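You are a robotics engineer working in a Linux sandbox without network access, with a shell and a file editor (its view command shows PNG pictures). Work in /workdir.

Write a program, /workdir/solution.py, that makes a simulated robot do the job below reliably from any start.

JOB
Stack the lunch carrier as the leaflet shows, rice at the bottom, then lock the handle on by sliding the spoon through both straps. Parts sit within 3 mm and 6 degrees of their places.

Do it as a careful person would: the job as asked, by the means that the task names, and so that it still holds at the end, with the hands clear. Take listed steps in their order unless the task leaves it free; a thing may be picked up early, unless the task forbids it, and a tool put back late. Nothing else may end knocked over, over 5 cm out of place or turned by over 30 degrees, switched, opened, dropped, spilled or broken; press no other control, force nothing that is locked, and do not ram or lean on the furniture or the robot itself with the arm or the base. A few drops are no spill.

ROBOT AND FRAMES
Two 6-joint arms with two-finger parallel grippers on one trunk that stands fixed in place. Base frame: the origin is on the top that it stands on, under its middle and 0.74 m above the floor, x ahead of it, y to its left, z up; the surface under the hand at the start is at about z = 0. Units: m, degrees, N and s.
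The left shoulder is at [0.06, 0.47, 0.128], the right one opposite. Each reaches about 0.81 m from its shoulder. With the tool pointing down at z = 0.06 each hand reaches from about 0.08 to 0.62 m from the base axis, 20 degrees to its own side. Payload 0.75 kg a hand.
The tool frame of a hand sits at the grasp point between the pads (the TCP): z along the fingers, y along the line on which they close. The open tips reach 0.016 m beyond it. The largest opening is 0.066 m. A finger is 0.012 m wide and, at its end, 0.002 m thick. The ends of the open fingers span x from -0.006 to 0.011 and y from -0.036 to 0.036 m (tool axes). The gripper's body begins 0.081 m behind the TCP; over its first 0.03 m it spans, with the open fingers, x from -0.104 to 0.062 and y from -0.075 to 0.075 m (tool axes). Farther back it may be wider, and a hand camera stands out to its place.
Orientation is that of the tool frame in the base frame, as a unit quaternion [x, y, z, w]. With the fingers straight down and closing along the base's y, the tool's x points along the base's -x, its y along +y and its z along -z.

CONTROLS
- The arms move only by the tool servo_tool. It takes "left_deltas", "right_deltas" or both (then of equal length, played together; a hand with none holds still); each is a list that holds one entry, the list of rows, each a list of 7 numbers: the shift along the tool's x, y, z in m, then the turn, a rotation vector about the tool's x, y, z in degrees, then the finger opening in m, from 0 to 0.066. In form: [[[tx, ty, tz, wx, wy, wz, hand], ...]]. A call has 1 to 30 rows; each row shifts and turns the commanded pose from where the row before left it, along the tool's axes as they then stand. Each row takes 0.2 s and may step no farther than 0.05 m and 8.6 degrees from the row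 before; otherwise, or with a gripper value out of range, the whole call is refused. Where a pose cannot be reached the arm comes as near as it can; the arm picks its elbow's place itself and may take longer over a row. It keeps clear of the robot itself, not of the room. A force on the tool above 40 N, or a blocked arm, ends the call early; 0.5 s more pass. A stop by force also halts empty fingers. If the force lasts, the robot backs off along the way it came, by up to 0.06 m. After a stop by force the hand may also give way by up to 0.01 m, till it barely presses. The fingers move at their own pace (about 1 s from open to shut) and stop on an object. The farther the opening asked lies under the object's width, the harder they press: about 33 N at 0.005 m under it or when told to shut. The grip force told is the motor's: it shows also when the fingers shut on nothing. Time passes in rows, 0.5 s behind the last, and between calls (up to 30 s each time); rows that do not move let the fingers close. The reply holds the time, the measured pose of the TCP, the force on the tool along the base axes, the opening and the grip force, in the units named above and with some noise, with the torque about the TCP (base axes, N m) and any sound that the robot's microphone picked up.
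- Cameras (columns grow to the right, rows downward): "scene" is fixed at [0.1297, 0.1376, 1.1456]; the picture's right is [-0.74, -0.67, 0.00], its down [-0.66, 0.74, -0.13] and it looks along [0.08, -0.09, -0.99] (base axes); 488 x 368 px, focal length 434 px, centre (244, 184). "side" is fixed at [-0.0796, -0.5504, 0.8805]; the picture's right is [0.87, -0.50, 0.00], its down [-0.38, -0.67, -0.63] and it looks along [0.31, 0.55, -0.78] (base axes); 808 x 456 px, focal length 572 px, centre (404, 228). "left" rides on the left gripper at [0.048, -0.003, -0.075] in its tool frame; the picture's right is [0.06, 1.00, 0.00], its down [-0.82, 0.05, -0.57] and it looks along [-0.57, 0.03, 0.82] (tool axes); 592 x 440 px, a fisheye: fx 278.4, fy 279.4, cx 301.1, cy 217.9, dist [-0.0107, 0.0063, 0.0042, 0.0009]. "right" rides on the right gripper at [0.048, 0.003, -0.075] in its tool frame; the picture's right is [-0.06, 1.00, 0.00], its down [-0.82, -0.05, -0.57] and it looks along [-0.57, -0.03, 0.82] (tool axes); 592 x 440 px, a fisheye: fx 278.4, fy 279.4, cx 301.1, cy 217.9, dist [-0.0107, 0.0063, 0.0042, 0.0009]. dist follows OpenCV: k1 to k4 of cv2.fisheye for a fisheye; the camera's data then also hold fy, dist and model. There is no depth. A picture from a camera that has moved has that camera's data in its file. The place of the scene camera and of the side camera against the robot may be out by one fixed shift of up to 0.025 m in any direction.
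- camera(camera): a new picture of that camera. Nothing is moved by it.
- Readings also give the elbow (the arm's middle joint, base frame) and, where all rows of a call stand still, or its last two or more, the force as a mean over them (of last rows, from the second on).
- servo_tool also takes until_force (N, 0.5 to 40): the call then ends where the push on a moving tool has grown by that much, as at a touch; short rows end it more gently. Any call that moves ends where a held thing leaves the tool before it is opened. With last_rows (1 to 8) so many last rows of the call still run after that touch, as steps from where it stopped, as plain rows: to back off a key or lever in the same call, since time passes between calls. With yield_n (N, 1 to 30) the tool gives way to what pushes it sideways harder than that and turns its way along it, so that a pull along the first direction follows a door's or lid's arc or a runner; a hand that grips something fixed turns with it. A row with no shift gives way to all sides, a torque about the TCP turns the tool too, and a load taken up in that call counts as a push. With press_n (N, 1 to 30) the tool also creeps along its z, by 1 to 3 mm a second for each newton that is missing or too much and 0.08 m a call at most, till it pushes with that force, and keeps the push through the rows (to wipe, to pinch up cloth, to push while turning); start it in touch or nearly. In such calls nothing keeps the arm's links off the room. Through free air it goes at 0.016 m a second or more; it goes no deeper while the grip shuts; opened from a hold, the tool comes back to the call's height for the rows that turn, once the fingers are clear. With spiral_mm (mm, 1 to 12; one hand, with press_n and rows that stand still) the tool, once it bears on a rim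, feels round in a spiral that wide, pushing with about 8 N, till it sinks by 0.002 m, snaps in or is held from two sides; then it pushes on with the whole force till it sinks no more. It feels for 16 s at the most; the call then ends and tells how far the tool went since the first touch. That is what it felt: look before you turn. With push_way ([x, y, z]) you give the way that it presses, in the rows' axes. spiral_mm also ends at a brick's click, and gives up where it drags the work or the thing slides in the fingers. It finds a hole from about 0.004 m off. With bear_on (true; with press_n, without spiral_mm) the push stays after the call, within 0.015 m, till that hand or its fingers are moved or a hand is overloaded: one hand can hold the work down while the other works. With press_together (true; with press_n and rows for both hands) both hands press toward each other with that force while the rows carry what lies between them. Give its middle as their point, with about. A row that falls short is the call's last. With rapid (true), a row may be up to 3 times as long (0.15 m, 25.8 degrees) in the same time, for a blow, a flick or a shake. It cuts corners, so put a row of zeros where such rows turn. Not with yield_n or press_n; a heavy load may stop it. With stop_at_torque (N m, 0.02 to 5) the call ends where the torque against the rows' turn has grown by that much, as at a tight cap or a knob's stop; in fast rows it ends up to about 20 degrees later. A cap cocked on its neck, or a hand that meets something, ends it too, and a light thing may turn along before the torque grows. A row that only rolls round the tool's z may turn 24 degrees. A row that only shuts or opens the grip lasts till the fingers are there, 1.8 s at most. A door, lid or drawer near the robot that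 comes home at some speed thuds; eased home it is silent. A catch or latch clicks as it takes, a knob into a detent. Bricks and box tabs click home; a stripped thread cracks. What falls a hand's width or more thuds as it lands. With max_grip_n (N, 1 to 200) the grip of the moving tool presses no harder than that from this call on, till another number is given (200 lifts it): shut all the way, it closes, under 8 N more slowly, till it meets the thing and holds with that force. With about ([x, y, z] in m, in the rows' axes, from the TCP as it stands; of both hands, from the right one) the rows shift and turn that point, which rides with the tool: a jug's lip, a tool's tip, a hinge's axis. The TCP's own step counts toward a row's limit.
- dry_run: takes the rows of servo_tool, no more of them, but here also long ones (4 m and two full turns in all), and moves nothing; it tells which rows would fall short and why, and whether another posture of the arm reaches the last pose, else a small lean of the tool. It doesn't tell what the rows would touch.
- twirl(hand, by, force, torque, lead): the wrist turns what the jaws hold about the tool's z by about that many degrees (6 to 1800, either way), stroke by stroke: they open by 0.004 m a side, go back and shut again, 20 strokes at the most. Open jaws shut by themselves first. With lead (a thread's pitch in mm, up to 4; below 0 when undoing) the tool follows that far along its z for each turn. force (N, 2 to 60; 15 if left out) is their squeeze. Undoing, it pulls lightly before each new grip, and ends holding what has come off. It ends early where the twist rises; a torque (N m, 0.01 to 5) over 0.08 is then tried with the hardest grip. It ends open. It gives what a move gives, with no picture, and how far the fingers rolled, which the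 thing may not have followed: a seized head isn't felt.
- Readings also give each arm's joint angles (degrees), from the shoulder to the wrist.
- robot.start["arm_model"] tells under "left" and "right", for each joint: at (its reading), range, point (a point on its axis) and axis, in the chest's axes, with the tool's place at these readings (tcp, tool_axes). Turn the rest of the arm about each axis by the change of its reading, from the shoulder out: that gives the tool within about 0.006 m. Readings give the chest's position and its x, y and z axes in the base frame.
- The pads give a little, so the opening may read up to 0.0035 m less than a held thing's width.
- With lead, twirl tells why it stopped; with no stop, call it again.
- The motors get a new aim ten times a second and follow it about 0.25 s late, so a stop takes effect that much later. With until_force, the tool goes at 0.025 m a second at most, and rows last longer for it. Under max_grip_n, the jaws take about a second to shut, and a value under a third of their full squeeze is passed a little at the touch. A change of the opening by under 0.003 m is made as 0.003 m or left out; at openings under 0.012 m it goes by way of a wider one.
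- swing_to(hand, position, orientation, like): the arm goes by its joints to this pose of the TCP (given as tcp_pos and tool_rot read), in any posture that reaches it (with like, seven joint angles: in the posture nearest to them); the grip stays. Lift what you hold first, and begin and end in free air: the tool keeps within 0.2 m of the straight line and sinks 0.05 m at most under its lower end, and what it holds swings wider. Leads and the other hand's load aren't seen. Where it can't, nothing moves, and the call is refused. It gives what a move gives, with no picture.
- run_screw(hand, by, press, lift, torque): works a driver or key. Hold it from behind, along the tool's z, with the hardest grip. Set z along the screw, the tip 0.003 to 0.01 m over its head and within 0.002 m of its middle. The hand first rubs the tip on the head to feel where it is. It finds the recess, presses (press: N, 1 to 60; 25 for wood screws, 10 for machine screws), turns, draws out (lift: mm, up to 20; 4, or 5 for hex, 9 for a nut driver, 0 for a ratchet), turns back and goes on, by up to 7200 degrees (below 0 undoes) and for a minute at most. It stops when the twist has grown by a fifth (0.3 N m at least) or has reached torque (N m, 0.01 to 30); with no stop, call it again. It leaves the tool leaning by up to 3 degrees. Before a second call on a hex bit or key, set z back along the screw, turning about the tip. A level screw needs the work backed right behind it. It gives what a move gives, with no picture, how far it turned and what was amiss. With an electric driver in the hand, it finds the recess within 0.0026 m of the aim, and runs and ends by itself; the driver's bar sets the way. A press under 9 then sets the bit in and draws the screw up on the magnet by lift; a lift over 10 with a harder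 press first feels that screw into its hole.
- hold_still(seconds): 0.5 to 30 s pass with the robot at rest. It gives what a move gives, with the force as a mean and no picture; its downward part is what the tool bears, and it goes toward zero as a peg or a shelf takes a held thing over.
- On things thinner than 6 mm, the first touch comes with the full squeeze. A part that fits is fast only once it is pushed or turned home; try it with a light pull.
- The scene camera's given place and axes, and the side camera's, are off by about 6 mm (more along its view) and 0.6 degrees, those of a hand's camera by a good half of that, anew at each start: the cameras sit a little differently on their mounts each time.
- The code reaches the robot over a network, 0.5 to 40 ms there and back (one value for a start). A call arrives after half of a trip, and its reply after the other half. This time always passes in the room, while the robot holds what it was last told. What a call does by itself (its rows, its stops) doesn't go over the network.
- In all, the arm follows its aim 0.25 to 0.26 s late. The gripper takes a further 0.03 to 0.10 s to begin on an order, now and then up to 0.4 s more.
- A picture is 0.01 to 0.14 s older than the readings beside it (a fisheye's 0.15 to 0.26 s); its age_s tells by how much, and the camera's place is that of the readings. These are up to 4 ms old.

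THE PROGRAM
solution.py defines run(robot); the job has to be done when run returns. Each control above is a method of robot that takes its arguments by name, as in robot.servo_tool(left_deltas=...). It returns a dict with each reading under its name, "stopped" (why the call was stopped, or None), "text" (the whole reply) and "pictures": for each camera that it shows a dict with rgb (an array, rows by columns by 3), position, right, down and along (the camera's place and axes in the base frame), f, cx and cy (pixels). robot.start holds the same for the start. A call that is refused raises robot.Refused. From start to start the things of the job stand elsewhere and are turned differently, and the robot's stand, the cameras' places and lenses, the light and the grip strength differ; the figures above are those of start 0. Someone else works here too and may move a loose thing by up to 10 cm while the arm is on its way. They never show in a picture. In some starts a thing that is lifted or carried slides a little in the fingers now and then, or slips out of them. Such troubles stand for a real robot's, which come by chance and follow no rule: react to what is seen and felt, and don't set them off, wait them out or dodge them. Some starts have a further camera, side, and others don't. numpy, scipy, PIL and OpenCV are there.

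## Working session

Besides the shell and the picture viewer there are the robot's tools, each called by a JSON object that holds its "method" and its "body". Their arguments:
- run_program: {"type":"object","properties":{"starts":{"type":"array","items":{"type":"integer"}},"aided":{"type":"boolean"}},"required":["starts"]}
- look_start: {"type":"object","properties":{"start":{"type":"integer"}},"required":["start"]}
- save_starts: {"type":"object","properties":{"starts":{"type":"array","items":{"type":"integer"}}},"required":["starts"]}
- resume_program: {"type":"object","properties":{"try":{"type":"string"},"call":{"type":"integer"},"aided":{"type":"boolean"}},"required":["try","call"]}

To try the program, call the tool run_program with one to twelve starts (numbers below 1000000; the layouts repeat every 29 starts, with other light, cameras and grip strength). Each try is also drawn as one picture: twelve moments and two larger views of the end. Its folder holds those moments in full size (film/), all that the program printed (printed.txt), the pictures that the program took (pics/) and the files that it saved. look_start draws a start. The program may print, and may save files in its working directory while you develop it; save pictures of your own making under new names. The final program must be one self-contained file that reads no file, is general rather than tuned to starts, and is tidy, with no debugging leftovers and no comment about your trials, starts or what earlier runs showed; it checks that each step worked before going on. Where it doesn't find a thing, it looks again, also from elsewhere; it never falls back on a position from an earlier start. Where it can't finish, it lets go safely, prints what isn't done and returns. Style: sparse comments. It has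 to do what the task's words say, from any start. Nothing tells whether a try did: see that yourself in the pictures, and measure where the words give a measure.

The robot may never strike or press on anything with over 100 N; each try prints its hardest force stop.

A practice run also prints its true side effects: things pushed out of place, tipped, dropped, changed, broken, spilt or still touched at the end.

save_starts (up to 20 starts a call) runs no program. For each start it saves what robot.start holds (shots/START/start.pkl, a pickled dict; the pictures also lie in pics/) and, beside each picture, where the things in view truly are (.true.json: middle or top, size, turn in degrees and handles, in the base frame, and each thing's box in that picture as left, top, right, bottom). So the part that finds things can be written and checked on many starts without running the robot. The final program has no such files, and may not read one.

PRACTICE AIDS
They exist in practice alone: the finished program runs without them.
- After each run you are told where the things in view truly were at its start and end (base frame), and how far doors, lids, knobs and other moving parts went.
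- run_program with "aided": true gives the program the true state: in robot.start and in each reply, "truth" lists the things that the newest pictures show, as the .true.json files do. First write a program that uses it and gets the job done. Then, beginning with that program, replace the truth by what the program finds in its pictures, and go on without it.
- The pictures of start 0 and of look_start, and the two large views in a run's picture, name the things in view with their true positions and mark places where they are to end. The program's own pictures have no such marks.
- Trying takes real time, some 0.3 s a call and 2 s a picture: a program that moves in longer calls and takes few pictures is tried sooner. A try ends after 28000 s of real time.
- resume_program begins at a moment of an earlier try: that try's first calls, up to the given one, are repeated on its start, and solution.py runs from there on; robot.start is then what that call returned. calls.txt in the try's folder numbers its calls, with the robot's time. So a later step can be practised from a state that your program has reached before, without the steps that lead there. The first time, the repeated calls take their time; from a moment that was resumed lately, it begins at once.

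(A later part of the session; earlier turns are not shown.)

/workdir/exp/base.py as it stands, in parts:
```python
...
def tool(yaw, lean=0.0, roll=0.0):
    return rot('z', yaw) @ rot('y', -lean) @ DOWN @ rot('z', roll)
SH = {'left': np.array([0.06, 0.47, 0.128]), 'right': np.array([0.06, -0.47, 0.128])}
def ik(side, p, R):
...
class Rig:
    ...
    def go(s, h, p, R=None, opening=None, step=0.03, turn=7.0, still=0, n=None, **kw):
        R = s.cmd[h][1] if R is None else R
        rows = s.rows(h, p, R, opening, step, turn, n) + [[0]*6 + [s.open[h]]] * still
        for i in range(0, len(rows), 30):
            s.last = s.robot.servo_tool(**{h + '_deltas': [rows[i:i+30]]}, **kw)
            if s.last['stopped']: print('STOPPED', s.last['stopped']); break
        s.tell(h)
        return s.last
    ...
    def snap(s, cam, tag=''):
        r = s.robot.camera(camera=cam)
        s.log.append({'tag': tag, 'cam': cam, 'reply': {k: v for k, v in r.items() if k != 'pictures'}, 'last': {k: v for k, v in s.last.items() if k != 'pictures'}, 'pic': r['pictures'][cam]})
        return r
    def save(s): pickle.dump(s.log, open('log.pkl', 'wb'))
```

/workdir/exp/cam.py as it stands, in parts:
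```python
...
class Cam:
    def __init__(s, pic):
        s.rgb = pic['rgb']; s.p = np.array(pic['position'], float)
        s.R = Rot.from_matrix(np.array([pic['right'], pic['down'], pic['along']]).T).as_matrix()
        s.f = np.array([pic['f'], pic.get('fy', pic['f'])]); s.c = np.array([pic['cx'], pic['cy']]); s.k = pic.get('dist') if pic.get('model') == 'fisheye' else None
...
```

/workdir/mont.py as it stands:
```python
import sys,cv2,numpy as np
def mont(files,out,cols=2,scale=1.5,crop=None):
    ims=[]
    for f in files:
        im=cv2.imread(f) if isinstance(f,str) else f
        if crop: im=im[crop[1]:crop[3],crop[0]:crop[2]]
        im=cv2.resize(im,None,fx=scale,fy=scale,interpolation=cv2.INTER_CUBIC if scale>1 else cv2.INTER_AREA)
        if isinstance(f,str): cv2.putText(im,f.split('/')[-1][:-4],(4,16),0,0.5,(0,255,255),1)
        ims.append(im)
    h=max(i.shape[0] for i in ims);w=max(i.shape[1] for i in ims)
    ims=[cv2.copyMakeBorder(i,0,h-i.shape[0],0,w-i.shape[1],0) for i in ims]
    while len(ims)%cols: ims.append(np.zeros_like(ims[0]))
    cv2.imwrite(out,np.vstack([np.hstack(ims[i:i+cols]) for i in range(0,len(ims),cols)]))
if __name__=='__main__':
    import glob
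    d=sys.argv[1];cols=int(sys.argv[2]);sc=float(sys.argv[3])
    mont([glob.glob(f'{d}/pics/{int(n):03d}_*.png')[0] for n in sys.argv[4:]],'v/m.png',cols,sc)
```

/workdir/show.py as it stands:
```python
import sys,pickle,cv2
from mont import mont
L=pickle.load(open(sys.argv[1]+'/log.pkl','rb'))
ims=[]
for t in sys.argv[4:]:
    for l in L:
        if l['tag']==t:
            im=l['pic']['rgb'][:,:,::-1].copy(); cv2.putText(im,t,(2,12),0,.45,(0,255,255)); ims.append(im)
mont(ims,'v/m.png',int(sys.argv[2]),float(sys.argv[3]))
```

View /workdir/v/a.png

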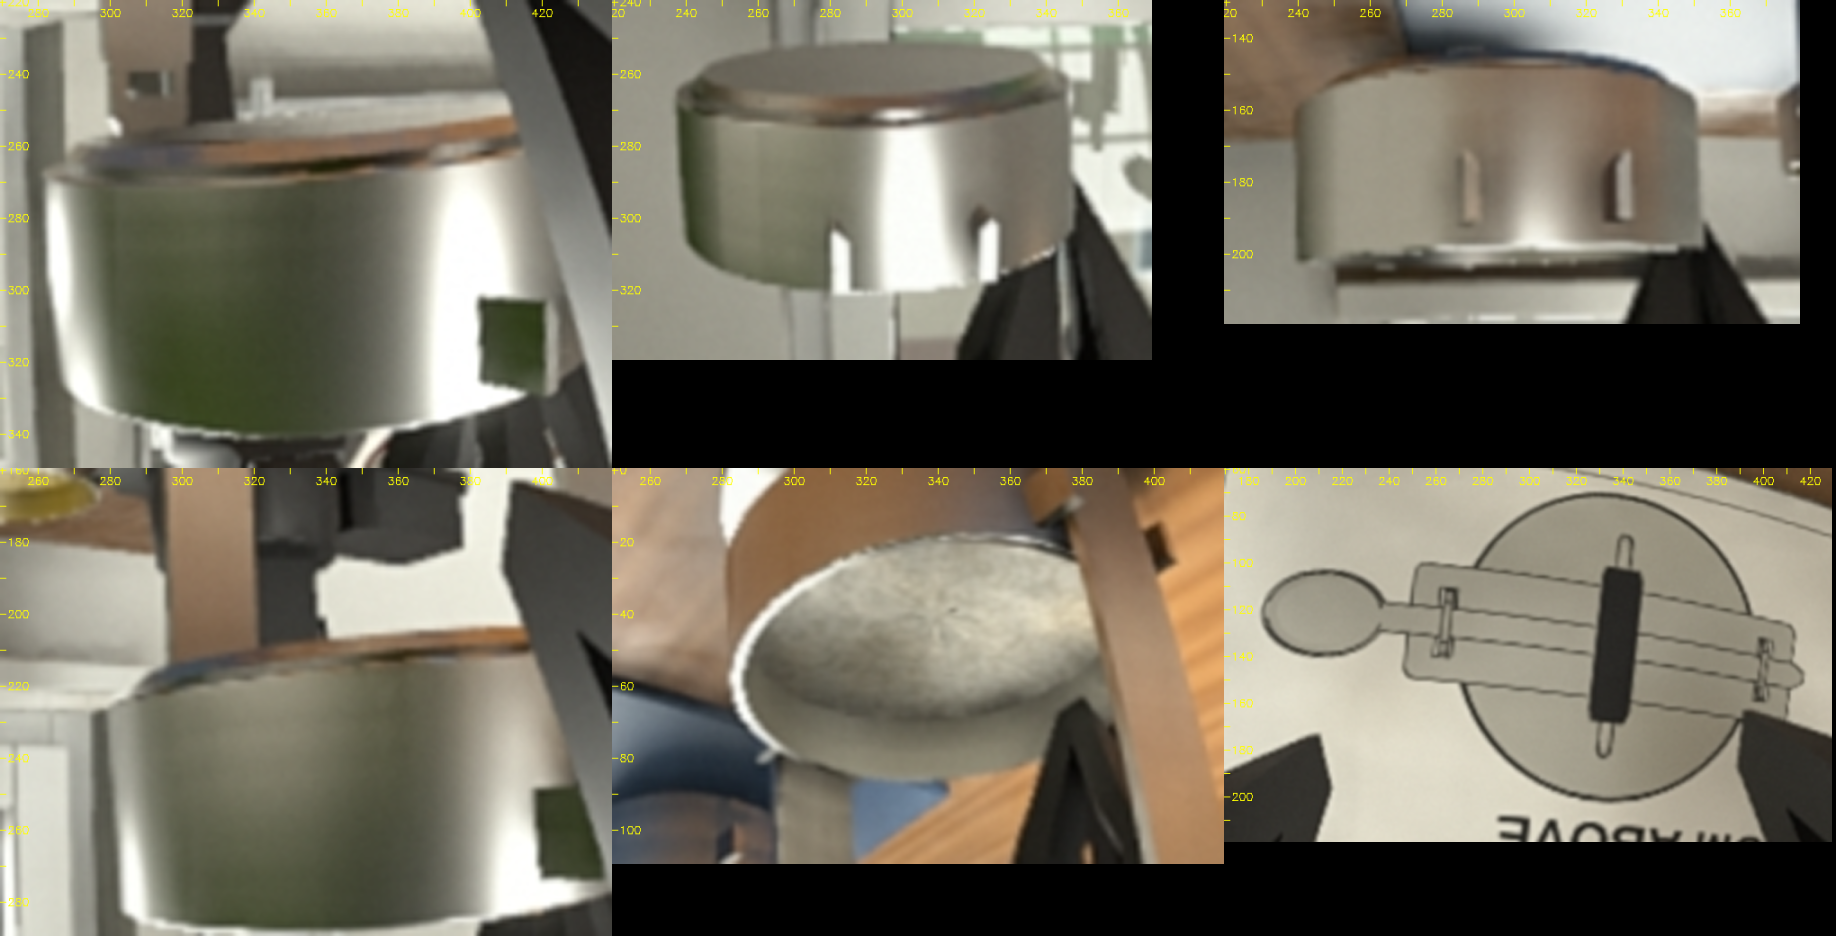

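```bash
cd /workdir
cat > src/a_geom.py <<'E'
import cv2
import numpy as np
from scipy.spatial import ConvexHull
from scipy.spatial.transform import Rotation

DEG = np.pi / 180
EX, EY, EZ = np.eye(3)


def unit(v):
    return v / (np.linalg.norm(v, axis=-1, keepdims=True) + 1e-12)


def spin(v):
    return Rotation.from_rotvec(v).as_matrix()


def rotvec(R):
    return Rotation.from_matrix(R).as_rotvec()


def pose(p=(0, 0, 0), R=None):
    T = np.eye(4)
    T[:3, 3] = p
    if R is not None:
        T[:3, :3] = R
    return T


def turned(axis, degrees):
    return pose(R=spin(axis * degrees * DEG))


def flat(x, y, z, yaw=0.0):
    return pose((x, y, z)) @ turned(EZ, yaw)


def inv(T):
    return pose(-T[:3, :3].T @ T[:3, 3], T[:3, :3].T)


def carry(T, points):
    return np.asarray(points, float) @ T[:3, :3].T + T[:3, 3]


def nudged(T, d):
    """T shifted by d[:3] and turned about its own origin by d[3:], both in the outer axes."""
    return pose(T[:3, 3] + d[:3], spin(d[3:]) @ T[:3, :3])


def gap(T, base):
    """The nudge that takes base to T."""
    return np.r_[T[:3, 3] - base[:3, 3], rotvec(T[:3, :3] @ base[:3, :3].T)]


def yaw_of(T):
    return np.arctan2(T[1, 0] - T[0, 1], T[0, 0] + T[1, 1]) / DEG


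def tilt_of(T):
    return np.arccos(np.clip(T[2, 2], -1, 1)) / DEG


def wrap(degrees, period=360.0):
    return (degrees + period / 2) % period - period / 2


def spread(shift_mm, turn_deg):
    """Standard deviations of a nudge."""
    return np.r_[np.ones(3) * shift_mm * 1e-3, np.ones(3) * turn_deg * DEG]
E
cat > src/b_shapes.py <<'E'


class Piece:
    """A convex solid, with the edges that a camera can see on it."""

    def __init__(self, points, weight=1.0):
        self.points = np.asarray(points, float)
        self.weight = weight
        hull = ConvexHull(self.points)
        self.planes = np.unique(hull.equations.round(6), axis=0)
        ends, faces = [], []
        for i, (corners, others) in enumerate(zip(hull.simplices, hull.neighbors)):
            for k, j in enumerate(others):
                if j > i and hull.equations[i, :3] @ hull.equations[j, :3] < 0.99999:
                    ends.append(self.points[np.delete(corners, k)])
                    faces.append(hull.equations[[i, j]])
        self.ends, self.faces = np.array(ends), np.array(faces)
        self.sharp = (self.faces[:, 0, :3] * self.faces[:, 1, :3]).sum(1) < 0.8

    def edges(self, eye):
        front = self.faces[..., :3] @ eye + self.faces[..., 3] > 0
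        return self.ends[(front[:, 0] != front[:, 1]) | (front[:, 0] & self.sharp)]

    def hides(self, points, eye, grow):
        here = points @ self.planes[:, :3].T + self.planes[:, 3] - grow
        rate = self.planes[:, :3] @ eye + self.planes[:, 3] - grow - here
        t = -here / np.where(np.abs(rate) < 1e-12, 1e-12, rate)
        enter = np.where(rate <= -1e-12, t, 0).max(1).clip(0)
        leave = np.where(rate > -1e-12, t, 1).min(1).clip(None, 1)
        return enter < leave

    def distance(self, points):
        return (points @ self.planes[:, :3].T + self.planes[:, 3]).max(-1)


class Shape:
    """Convex pieces, and lines drawn on them as (corners, outward normal, weight)."""

    def __init__(self, pieces, marks=()):
        self.pieces, self.marks = pieces, marks

    def outline(self, eye, step):
        """Points on the edges seen from eye, about step radians apart, with their tangents and weights."""
        groups = [(p.edges(eye), p.weight, p) for p in self.pieces if p.weight > 0]
        groups += [(np.stack([c, np.roll(c, -1, 0)], 1), w, None) for c, n, w in self.marks if (eye - c[0]) @ n > 0]
        out = [np.zeros((0, 7))]
        for ends, weight, own in groups:
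            span = ends[:, 1] - ends[:, 0]
            seen = np.linalg.norm(unit(ends[:, 1] - eye) - unit(ends[:, 0] - eye), axis=1) / step
            count = np.ceil(seen).astype(int)
            k = np.repeat(np.arange(len(ends)), count)
            along = (np.arange(len(k)) - np.repeat(np.cumsum(count) - count, count) + 0.5) / count[k]
            points = ends[k, 0] + span[k] * along[:, None]
            free = np.ones(len(k), bool)
            for other in self.pieces:
                if other is not own:
                    free &= ~other.hides(points, eye, 1e-4 if own else -2e-4)
            out.append(np.c_[points, unit(span[k]), weight * seen[k] / count[k]][free])
        out = np.vstack(out)
        return out[:, :3], out[:, 3:6], out[:, 6]

    def hides(self, points, eye, grow):
        return np.any([p.hides(points, eye, grow) for p in self.pieces], axis=0)

    def distance(self, points):
        return np.min([p.distance(points) for p in self.pieces], axis=0)


def circle(r, z, n=64):
    a = np.arange(n) * 2 * np.pi / n
    return np.c_[r * np.cos(a), r * np.sin(a), np.full(n, z)]


def lathe(*rings, n=64):
    return np.vstack([circle(r, z, n) for r, z in rings])


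def block(xs, ys, zs):
    return np.array([(x, y, z) for x in xs for y in ys for z in zs])


def rectangle(xs, ys, zs):
    return block(xs, ys, zs)[[0, 1, 3, 2]]


def mm(points):
    return np.asarray(points, float) / 1000


def tier_shape(r_in=51.0, r_out=54.0, lug_in=15.0, lug_out=18.0, lug_lo=21.0, lug_hi=39.0, foot=5.0, foot_r=49.0):
    pieces = [Piece(mm(lathe((r_out, foot), (r_out, 45)))), Piece(mm(lathe((foot_r, 0), (50.5, foot))), 0.3)]
    for sx in (-1, 1):
        for sy in (-1, 1):
            lug = np.vstack([block((50, 64), (lug_in, lug_out), (lug_lo + 3, lug_hi)), block((50, 64), [lug_out], [lug_lo])])
            pieces.append(Piece(mm(lug * (sx, sy, 1)), 2.0))
    return Shape(pieces, [(mm(circle(r_in, 45)), EZ, 1.0)])


def frame_shape(half=13.0, inner=58.0, tongue=11.0, shoulder=229.0, slot_lo=232.0, slot_hi=239.0, slot=7.0, lip=8.0, lip_r=52.0, cut=4.0):
    pieces, marks = [Piece(mm(lathe((56, 0), (56, lip))))], [(mm(circle(lip_r, lip)), EZ, 0.5)]
    for side in (-1, 1):
        xs = (side * inner, side * 61.0)
        pieces.append(Piece(mm(block(xs, (-half, half), (0, shoulder)))))
        top = np.vstack([block(xs, (-tongue, tongue), (shoulder, 248 - cut)), block(xs, (cut - tongue, tongue - cut), [248])])
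        pieces.append(Piece(mm(top), 1.5))
        for x, out in zip(xs, (-side, side)):
            marks.append((mm(rectangle([x], (-slot, slot), (slot_lo, slot_hi))), out * EX, 1.5))
    return Shape(pieces, marks)


def lid_shape(edge=4.0, edge_top=6.0, dome=9.0, knob=10.0):
    return Shape([Piece(mm(lathe((55, edge), (55, edge_top), (12, dome)))), Piece(mm(lathe((knob, dome), (knob, 24), n=32)))])


def handle_shape(half=20.0, thick=3.0, slot_at=59.5, slot_x=3.0, slot_y=12.0, bar=7.0, bar_half=30.0):
    plate = np.vstack([block((-72, 72), (2.5 - half, half - 2.5), (0, thick)), block((-69.5, 69.5), (-half, half), (0, thick))])
    grip = lathe((bar, -bar_half), (bar, bar_half), n=24)[:, [0, 2, 1]] + (0, 0, 58 - bar)
    slots = [(mm(rectangle((x - slot_x, x + slot_x), (-slot_y, slot_y), [thick])), EZ, 1.5) for x in (-slot_at, slot_at)]
    return Shape([Piece(mm(plate)), Piece(mm(grip))], slots)


def spoon_shape(half=6.0, thick=3.0, bowl=21.5, bowl_z=5.0, cut=4.0, tip=2.5):
    stem = np.vstack([block((-100.5 + cut, 62), (-half, half), (0, thick)), block([-100.5], (-tip, tip), (0, thick))])
    cup = lathe((0.6, 0), (1, bowl_z), n=32) * (bowl, 15, 1) + (100.5 - bowl, 0, 0)
    return Shape([Piece(mm(stem)), Piece(mm(cup))])


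TIER, FRAME, LID, HANDLE, SPOON = tier_shape(), frame_shape(), lid_shape(), handle_shape(), spoon_shape()
BOARD = Shape([Piece(mm(block((-155, 155), (-135, 135), (0, 8))))])
E
cat > src/c_vision.py <<'E'


class View:
    """One picture with its lens, its pose T and the things that stand in its way."""

    def __init__(self, picture):
        self.rgb = np.asarray(picture['rgb'])[..., :3]
        axes = np.array([picture['right'], picture['down'], picture['along']]).T
        self.T = pose(picture['position'], Rotation.from_matrix(axes).as_matrix())
        self.f = np.array([picture['f'], picture.get('fy', picture['f'])], float)
        self.c = np.array([picture['cx'], picture['cy']], float) - 0.5
        self.k = np.array(picture['dist'], float) if picture.get('model') == 'fisheye' else None
        self.image = cv2.GaussianBlur(self.rgb.astype(np.float32), (0, 0), 0.6)
        h, w = self.rgb.shape[:2]
        self.clear = np.zeros((h, w), np.uint8)
        self.clear[2:-2, 2:-2] = 1
        if self.k is not None:
            y, x = np.ogrid[:h, :w]
            self.clear[np.hypot(x - self.c[0], y - self.c[1]) > 1.03 * self.f[0]] = 0
        self.screens = []
        self.maps = {}

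    def lens(self, X):
        """Pixels of points in the camera's axes."""
        if self.k is None:
            return X[..., :2] / np.maximum(X[..., 2:], 1e-6) * self.f + self.c
        r = np.hypot(X[..., 0], X[..., 1]) + 1e-12
        t = np.arctan2(r, X[..., 2])
        bent = t * np.polyval([*self.k[::-1], 1.0], t * t)
        return X[..., :2] * (bent / r)[..., None] * self.f + self.c

    def pixels(self, points):
        return self.lens(carry(inv(self.T), points))

    def rays(self, uv):
        m = (np.asarray(uv, float) - self.c) / self.f
        if self.k is None:
            return unit(np.concatenate([m, np.ones_like(m[..., :1])], -1))
        bent = np.linalg.norm(m, axis=-1, keepdims=True) + 1e-12
        t = bent
        for _ in range(6):
            t = bent / np.polyval([*self.k[::-1], 1.0], t * t)
        return np.concatenate([m * np.sin(t) / bent, np.cos(t)], -1)

    def index(self, uv):
        h, w = self.clear.shape
        return np.rint(uv[..., 1]).clip(0, h - 1).astype(int), np.rint(uv[..., 0]).clip(0, w - 1).astype(int)

    def shows(self, points):
        free = self.clear[self.index(self.pixels(points))] > 0
        for shape, T, grow in self.screens:
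            free &= ~shape.hides(carry(inv(T), points), carry(inv(T), self.T[:3, 3]), grow)
        return free

    def sample(self, uv):
        uv = uv.astype(np.float32)
        return cv2.remap(self.image, uv[..., 0], uv[..., 1], cv2.INTER_LINEAR, borderMode=cv2.BORDER_REPLICATE)

    def outline(self, shape, T, step=4.0):
        """The shape's unhidden edge points, about step pixels apart, in its own frame."""
        points, tangents, weights = shape.outline(carry(inv(T), self.T[:3, 3]), step / self.f[0])
        keep = self.shows(carry(T, points))
        return points[keep], tangents[keep], weights[keep]

    def edge_maps(self, reach):
        """For each of 12 directions, how much edge of that direction lies within reach pixels."""
        if reach not in self.maps:
            if reach == 0:
                gx, gy = (cv2.Sobel(self.image, cv2.CV_32F, *d, scale=0.125) for d in ((1, 0), (0, 1)))
                xx, xy, yy = (cv2.GaussianBlur((a * b).sum(2), (0, 0), 0.5) for a, b in ((gx, gx), (gx, gy), (gy, gy)))
                maps = []
                for a in np.arange(12) * np.pi / 12:
                    across = xx * np.cos(a) ** 2 + 2 * xy * np.cos(a) * np.sin(a) + yy * np.sin(a) ** 2
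                    maps.append(across / (across + 6 * (xx + yy - across) + 120) * self.clear)
            else:
                disc = cv2.getStructuringElement(cv2.MORPH_ELLIPSE, (2 * reach + 1,) * 2)
                maps = [cv2.GaussianBlur(cv2.dilate(m, disc), (0, 0), 0.6 * reach) for m in self.edge_maps(0)]
            self.maps[reach] = np.array(maps, np.float32)
        return self.maps[reach]

    def scores(self, outline, poses, reach):
        """The mean edge response along an outline, for many poses at once."""
        points, tangents, weights = outline
        seen = (inv(self.T) @ poses).astype(np.float32)
        X = points.astype(np.float32) @ seen[:, :3, :3].transpose(0, 2, 1) + seen[:, None, :3, 3]
        uv = self.lens(X)
        way = self.lens(X + 1e-3 * tangents.astype(np.float32) @ seen[:, :3, :3].transpose(0, 2, 1)) - uv
        bins = np.rint(np.arctan2(way[..., 0], -way[..., 1]) * 12 / np.pi).astype(int) % 12
        return self.edge_maps(reach)[(bins, *self.index(uv))] @ weights / (weights.sum() + 1e-9)

    def match(self, outline, T, width):
        """Pairs an outline with the edges near it: offsets, their slopes by a nudge of T, weights."""
        points, tangents, weights = outline
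        arm, R = points @ T[:3, :3].T, self.T[:3, :3]
        X = (arm + T[:3, 3] - self.T[:3, 3]) @ R
        uv = self.lens(X)
        slope = np.stack([self.lens(X + 1e-5 * row) - uv for row in R], -1) / 1e-5
        way = unit(np.einsum('nij,nj->ni', slope, tangents @ T[:3, :3].T))
        normal = way[:, ::-1] * (1, -1)
        s = np.arange(-np.ceil(2.5 * width + 2), np.ceil(2.5 * width + 2) + 0.1, 0.5)
        line = uv[:, None] + normal[:, None] * s[:, None]
        before, middle, after = (self.sample(line + way[:, None] * k) for k in (-1.3, 0, 1.3))
        profile = (before + middle + after) / 3
        edge = np.linalg.norm(profile[:, 2:] - profile[:, :-2], axis=2)
        skew = np.linalg.norm(after - before, axis=2)[:, 2:-2] / 2.6
        a, b, c = edge[:, :-2], edge[:, 1:-1], edge[:, 2:]
        at = s[2:-2] + 0.25 * (a - c) / np.minimum(a + c - 2 * b, -1e-6) * ((b > a) & (b >= c))
        strength = b * b / (b * b + 6 * skew * skew + 120) * ((b > a) & (b >= c))
        vote = strength * np.exp(-0.5 * (at / width) ** 2)
        best = vote.argmax(1)[:, None]
        offset, trust = np.take_along_axis(at, best, 1)[:, 0], np.take_along_axis(vote, best, 1)[:, 0]
        push = np.einsum('ni,nij->nj', normal, slope)
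        return offset, np.c_[push, np.cross(arm, push)], weights * trust * trust / (vote.sum(1) + 1e-6)


def refine(view, shape, T, prior, stiffness, widths=(3, 3, 2, 2, 1.5, 1.5, 1, 1, 0.8, 0.8, 0.7, 0.7)):
    """Draws a pose onto the picture's edges, tied to prior: the pose, its information and the share of edge found."""
    information, share = np.zeros((6, 6)), 0.0
    for i, width in enumerate(widths):
        if i % 4 == 0:
            outline = view.outline(shape, T)
            if len(outline[0]) < 6:
                return T, np.zeros((6, 6)), 0.0
        offset, J, weight = view.match(outline, T, width)
        share = weight.sum() / outline[2].sum()
        weight = weight / (1.5 * width) ** 2
        information = J.T @ (J * weight[:, None])
        T = nudged(T, np.linalg.solve(information + stiffness, J.T @ (weight * offset) - stiffness @ gap(T, prior)))
    return T, information, share


def scatter(T, steps):
    poses = np.tile(T, (len(steps), 1, 1))
    poses[:, :3, :3] = spin(steps[:, 3:]) @ T[:3, :3]
    poses[:, :3, 3] += steps[:, :3]
    return poses


def locate(view, shape, guess, sigma, tries=6, samples=3000):
    """Searches the poses within about two sigma of a guess: the best pose, its information and its share of edge."""
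    rng = np.random.default_rng(0)
    stiffness = np.diag(sigma ** -2.0)
    coarse = view.outline(shape, guess, 8.0)
    if len(coarse[0]) < 6:
        return guess, np.zeros((6, 6)), 0.0
    pick = rng.permutation(len(coarse[0]))[:160]
    coarse = tuple(part[pick] for part in coarse)
    scale = view.f[0] / np.linalg.norm(carry(guess, coarse[0]) - view.T[:3, 3], axis=1).mean()
    size = np.linalg.norm(coarse[0], axis=1).mean()
    pixel = np.r_[np.ones(3), np.ones(3) / size] / scale
    steps = rng.normal(size=(samples, 6)) * sigma
    steps[0] = 0
    for reach in (4, 2, 2, 1):
        value = view.scores(coarse, scatter(guess, steps), reach) - 0.004 * ((steps / sigma) ** 2).sum(1)
        best = []
        for i in np.argsort(-value)[:400]:
            if len(best) < 20 and all(np.abs((steps[i] - b) / pixel).max() > 1.5 * reach for b in best):
                best.append(steps[i])
        jitter = rng.normal(size=(len(best), 50, 6)) * np.minimum(0.5 * sigma, reach * pixel)
        jitter[:, 0] = 0
        steps = (np.array(best)[:, None] + jitter).reshape(-1, 6)
    starts = [guess] + [nudged(guess, b) for b in best[:tries]]
    fits = [refine(view, shape, T, guess, stiffness, (2, 2, 1.5, 1.5, 1, 1, 0.8, 0.8)) for T in starts]
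    T = max(fits, key=lambda fit: fit[2] - 0.004 * ((gap(fit[0], guess) / sigma) ** 2).sum())[0]
    return refine(view, shape, T, guess, stiffness, (1, 1, 0.8, 0.8, 0.7, 0.7, 0.7, 0.7))
E
cat > dev.py <<'E'
import glob, pickle, json, time, sys
import numpy as np
np.set_printoptions(precision=4, suppress=True, linewidth=200)
for _f in sorted(glob.glob('/workdir/src/*.py')): exec(compile(open(_f).read(), _f, 'exec'))
from mont import mont
def overlay(view, items, k=2, box=None, colour=(0, 255, 255), step=3.0):
    im = cv2.resize(np.ascontiguousarray(view.rgb[..., ::-1]), None, fx=k, fy=k, interpolation=cv2.INTER_CUBIC)
    for it in items:
        shape, T = it[:2]; col = it[2] if len(it) > 2 else colour
        P = view.outline(shape, T, step)[0]
        for u, v in (view.pixels(carry(T, P)) + .5) * k - .5:
            cv2.circle(im, (int(u * 16), int(v * 16)), 12 if k < 4 else 20, col, -1, cv2.LINE_AA, 4)
    if box is not None:
        x0, y0, x1, y1 = (np.array(box).clip(0) * k).astype(int); im = im[y0:y1, x0:x1]
    return im
def crop_of(view, shape, T, m=12):
    uv = view.pixels(carry(T, view.outline(shape, T)[0])); return np.r_[uv.min(0) - m, uv.max(0) + m]
def true_pose(t):
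    n = t['name']; x, y, z = t['centre']
    z0 = z - t['size'][2] / 2
    if 'board' in n: z0 = 0
    return flat(x, y, z0, t['yaw'])
def shape_of(n):
    return TIER if 'tier' in n else FRAME if 'frame' in n else LID if 'lid' in n else HANDLE if 'handle' in n else SPOON if 'spoon' in n else BOARD if 'board' in n else None
def things(truth): return {t['name']: t for t in truth}
def load(run):
    return pickle.load(open(glob.glob(f'/workdir/runs/{run:03d}_*')[0] + '/log.pkl', 'rb'))
def dark_mask(view):
    g = cv2.GaussianBlur(view.rgb.astype(np.float32), (0, 0), 1.5)
    m = ((g.max(2) < 70) & (g.max(2) - g.min(2) < 16)).astype(np.uint8); m[:140] = 0
    m = cv2.morphologyEx(m, cv2.MORPH_OPEN, np.ones((7, 7)))
    view.clear[cv2.dilate(m, np.ones((7, 7))) > 0] = 0
E
cat > t1.py <<'E'
from dev import *
L={l['tag']:l for l in load(3)}
ims=[]
for tag,name in [('rice','rice tier'),('beans','beans tier'),('handle','carrier handle'),('handle2','carrier handle'),('spoon','locking spoon'),('lid','carrier lid'),('strap','carrier frame'),('base','carrier frame'),('top','carrier frame')]:
    l=L[tag];v=View(l['pic']);dark_mask(v) if 'handle' not in tag else 0
    t=things(l['reply']['truth'])[name];G=true_pose(t);sh=shape_of(name)
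    t0=time.time();T,I,s=locate(v,sh,G,spread(8,3));d=gap(T,G)
    print(tag,(d[:3]*1000).round(1),(d[3:]/DEG).round(1),round(s,2),round(time.time()-t0,2))
    b=crop_of(v,sh,T);k=min(640/(b[2]-max(b[0],0)),450/(b[3]-max(b[1],0)))
    ims.append(overlay(v,[(sh,T)],k,b))
mont(ims,'v/a.png',3,1)
E
python3 t1.py
```

```text
rice [-12.3  -6.9  -0.7] [-1.1  3.2 -1.9] 0.53 0.36
beans [-18.9  -5.7   6.4] [-4.7  1.4 -1.3] 0.52 0.27
handle [-2.8 11.1  1.9] [ 1.  -0.7 -0.7] 0.77 0.19
handle2 [3.3 7.7 3.8] [ 3.2  1.8 -1.5] 0.52 0.22
spoon [  3.5 -15.6 -14.5] [-4.2 -1.6 -1.9] 0.74 0.21
lid [-13.8  -4.    4.2] [ 0.1  0.2 -0.9] 0.64 0.21
strap [-9.1  1.9  8.8] [ 1.2  2.6 -0.1] 0.53 0.19
base [-0.7  3.5  9.2] [ 1.9  2.4 -0.3] 0.51 0.26
top [-11.2   7.8   2.2] [0.8 1.5 3.7] 0.15 0.25
```

View /workdir/v/a.png

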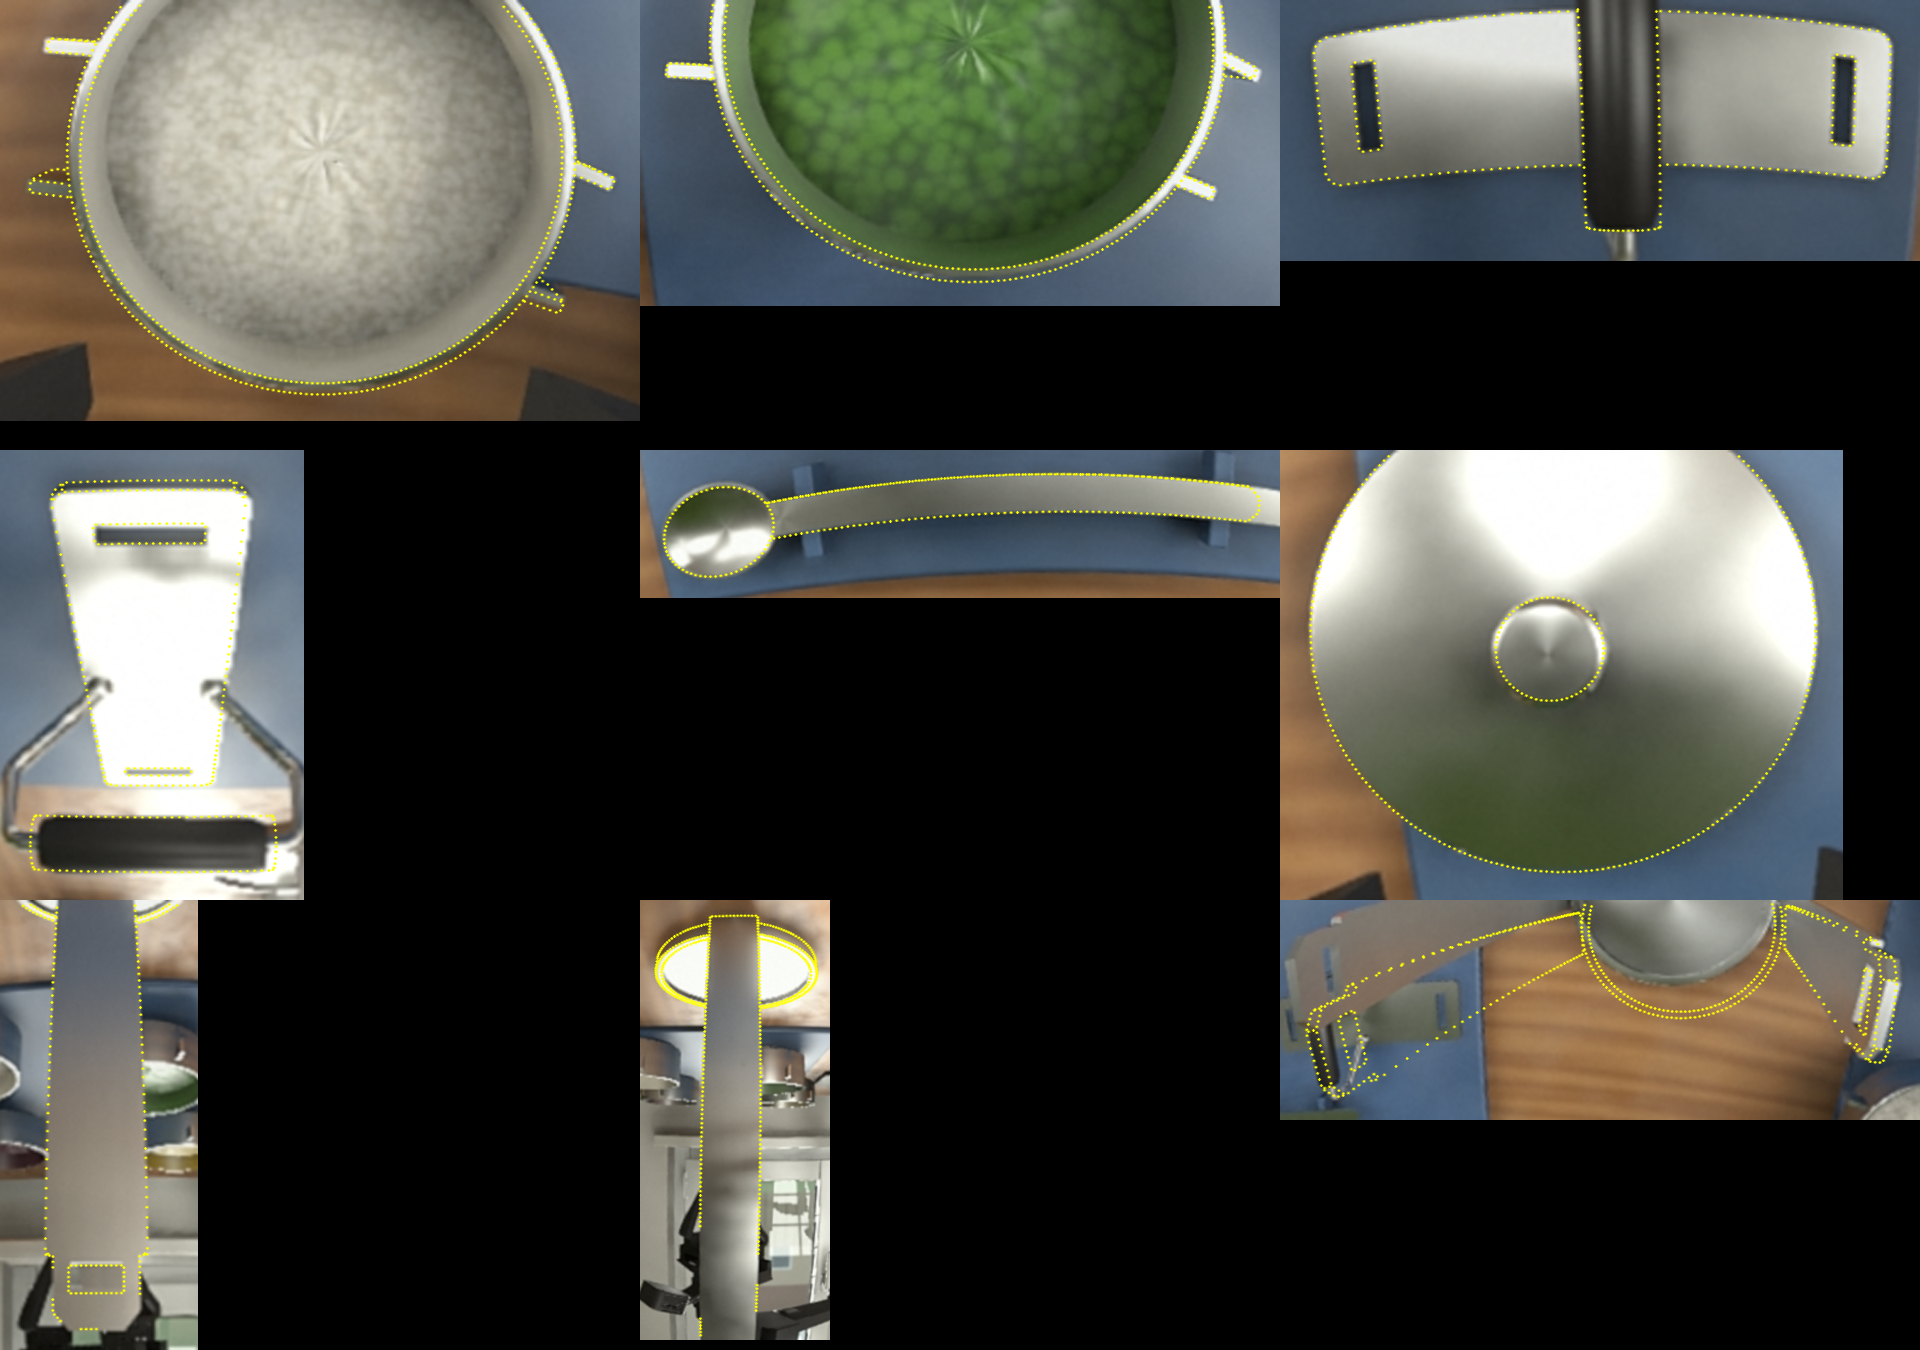

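```bash
cd /workdir; cat > exp/e4.py <<'E'
def run(robot):
    g = Rig(robot); rng = np.random.default_rng(int(robot.start['left_tcp_pos'][1]*1e4))
    g.go('left', g.cmd['left'][0] + [0, 0.02, 0.035], tool(0, 8))
    g.go('left', [0.30, 0.33, 0.27], tool(-30, 0))
    g.go('right', [0.33, -0.33, 0.25], tool(30, 0))
    for h, s in (('left', 1), ('right', -1)):
        n = 0
        while n < 26:
            p = np.array([rng.uniform(0.22, 0.47), rng.uniform(0.22, 0.45) if s > 0 else rng.uniform(-0.36, -0.05), rng.uniform(0.13, 0.29)])
            psi = np.degrees(np.arctan2(p[1] - SH[h][1], p[0] - 0.06))
            R = tool(psi + rng.uniform(-35, 35), rng.uniform(-10, 35), rng.uniform(-100, 100))
            q = ik(h, p + [0, 0, 0.02], R)
            if q is None or q[3] < 30 or q[5] > 120 or q[5] < 25 or abs(q[6]) > 150 or abs(q[6] - g.last[h + '_joint angles'][6]) > 120: continue
            aim = p + R @ [0.048, 0, -0.075]; d = R @ [-0.25, 0, 0.97]; hit = aim - d * aim[2] / d[2]
            if not (0.22 < hit[0] < 0.46 and -0.33 < hit[1] < 0.47): continue
            g.go(h, p, R, step=0.04, turn=8, still=1); g.snap(h, 'cal'); n += 1
        g.go(h, [0.33, 0.33*s, 0.25], tool(-30*s, 0), still=1)
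        g.go(h, [0.32, 0.46*s - (0.1 if s < 0 else -0.17), 0.10], tool(0, -15), still=1)
        for o in (0.066, 0.05, 0.035, 0.02, 0.003):
            g.go(h, g.cmd[h][0], opening=o, still=2); g.snap(h, 'open')
        g.go(h, [0.3, 0.5*s, 0.25], tool(0, 0), opening=0.066)
    g.save()
E
cat exp/base.py exp/e4.py > solution.py
```

```text
(no output)
```

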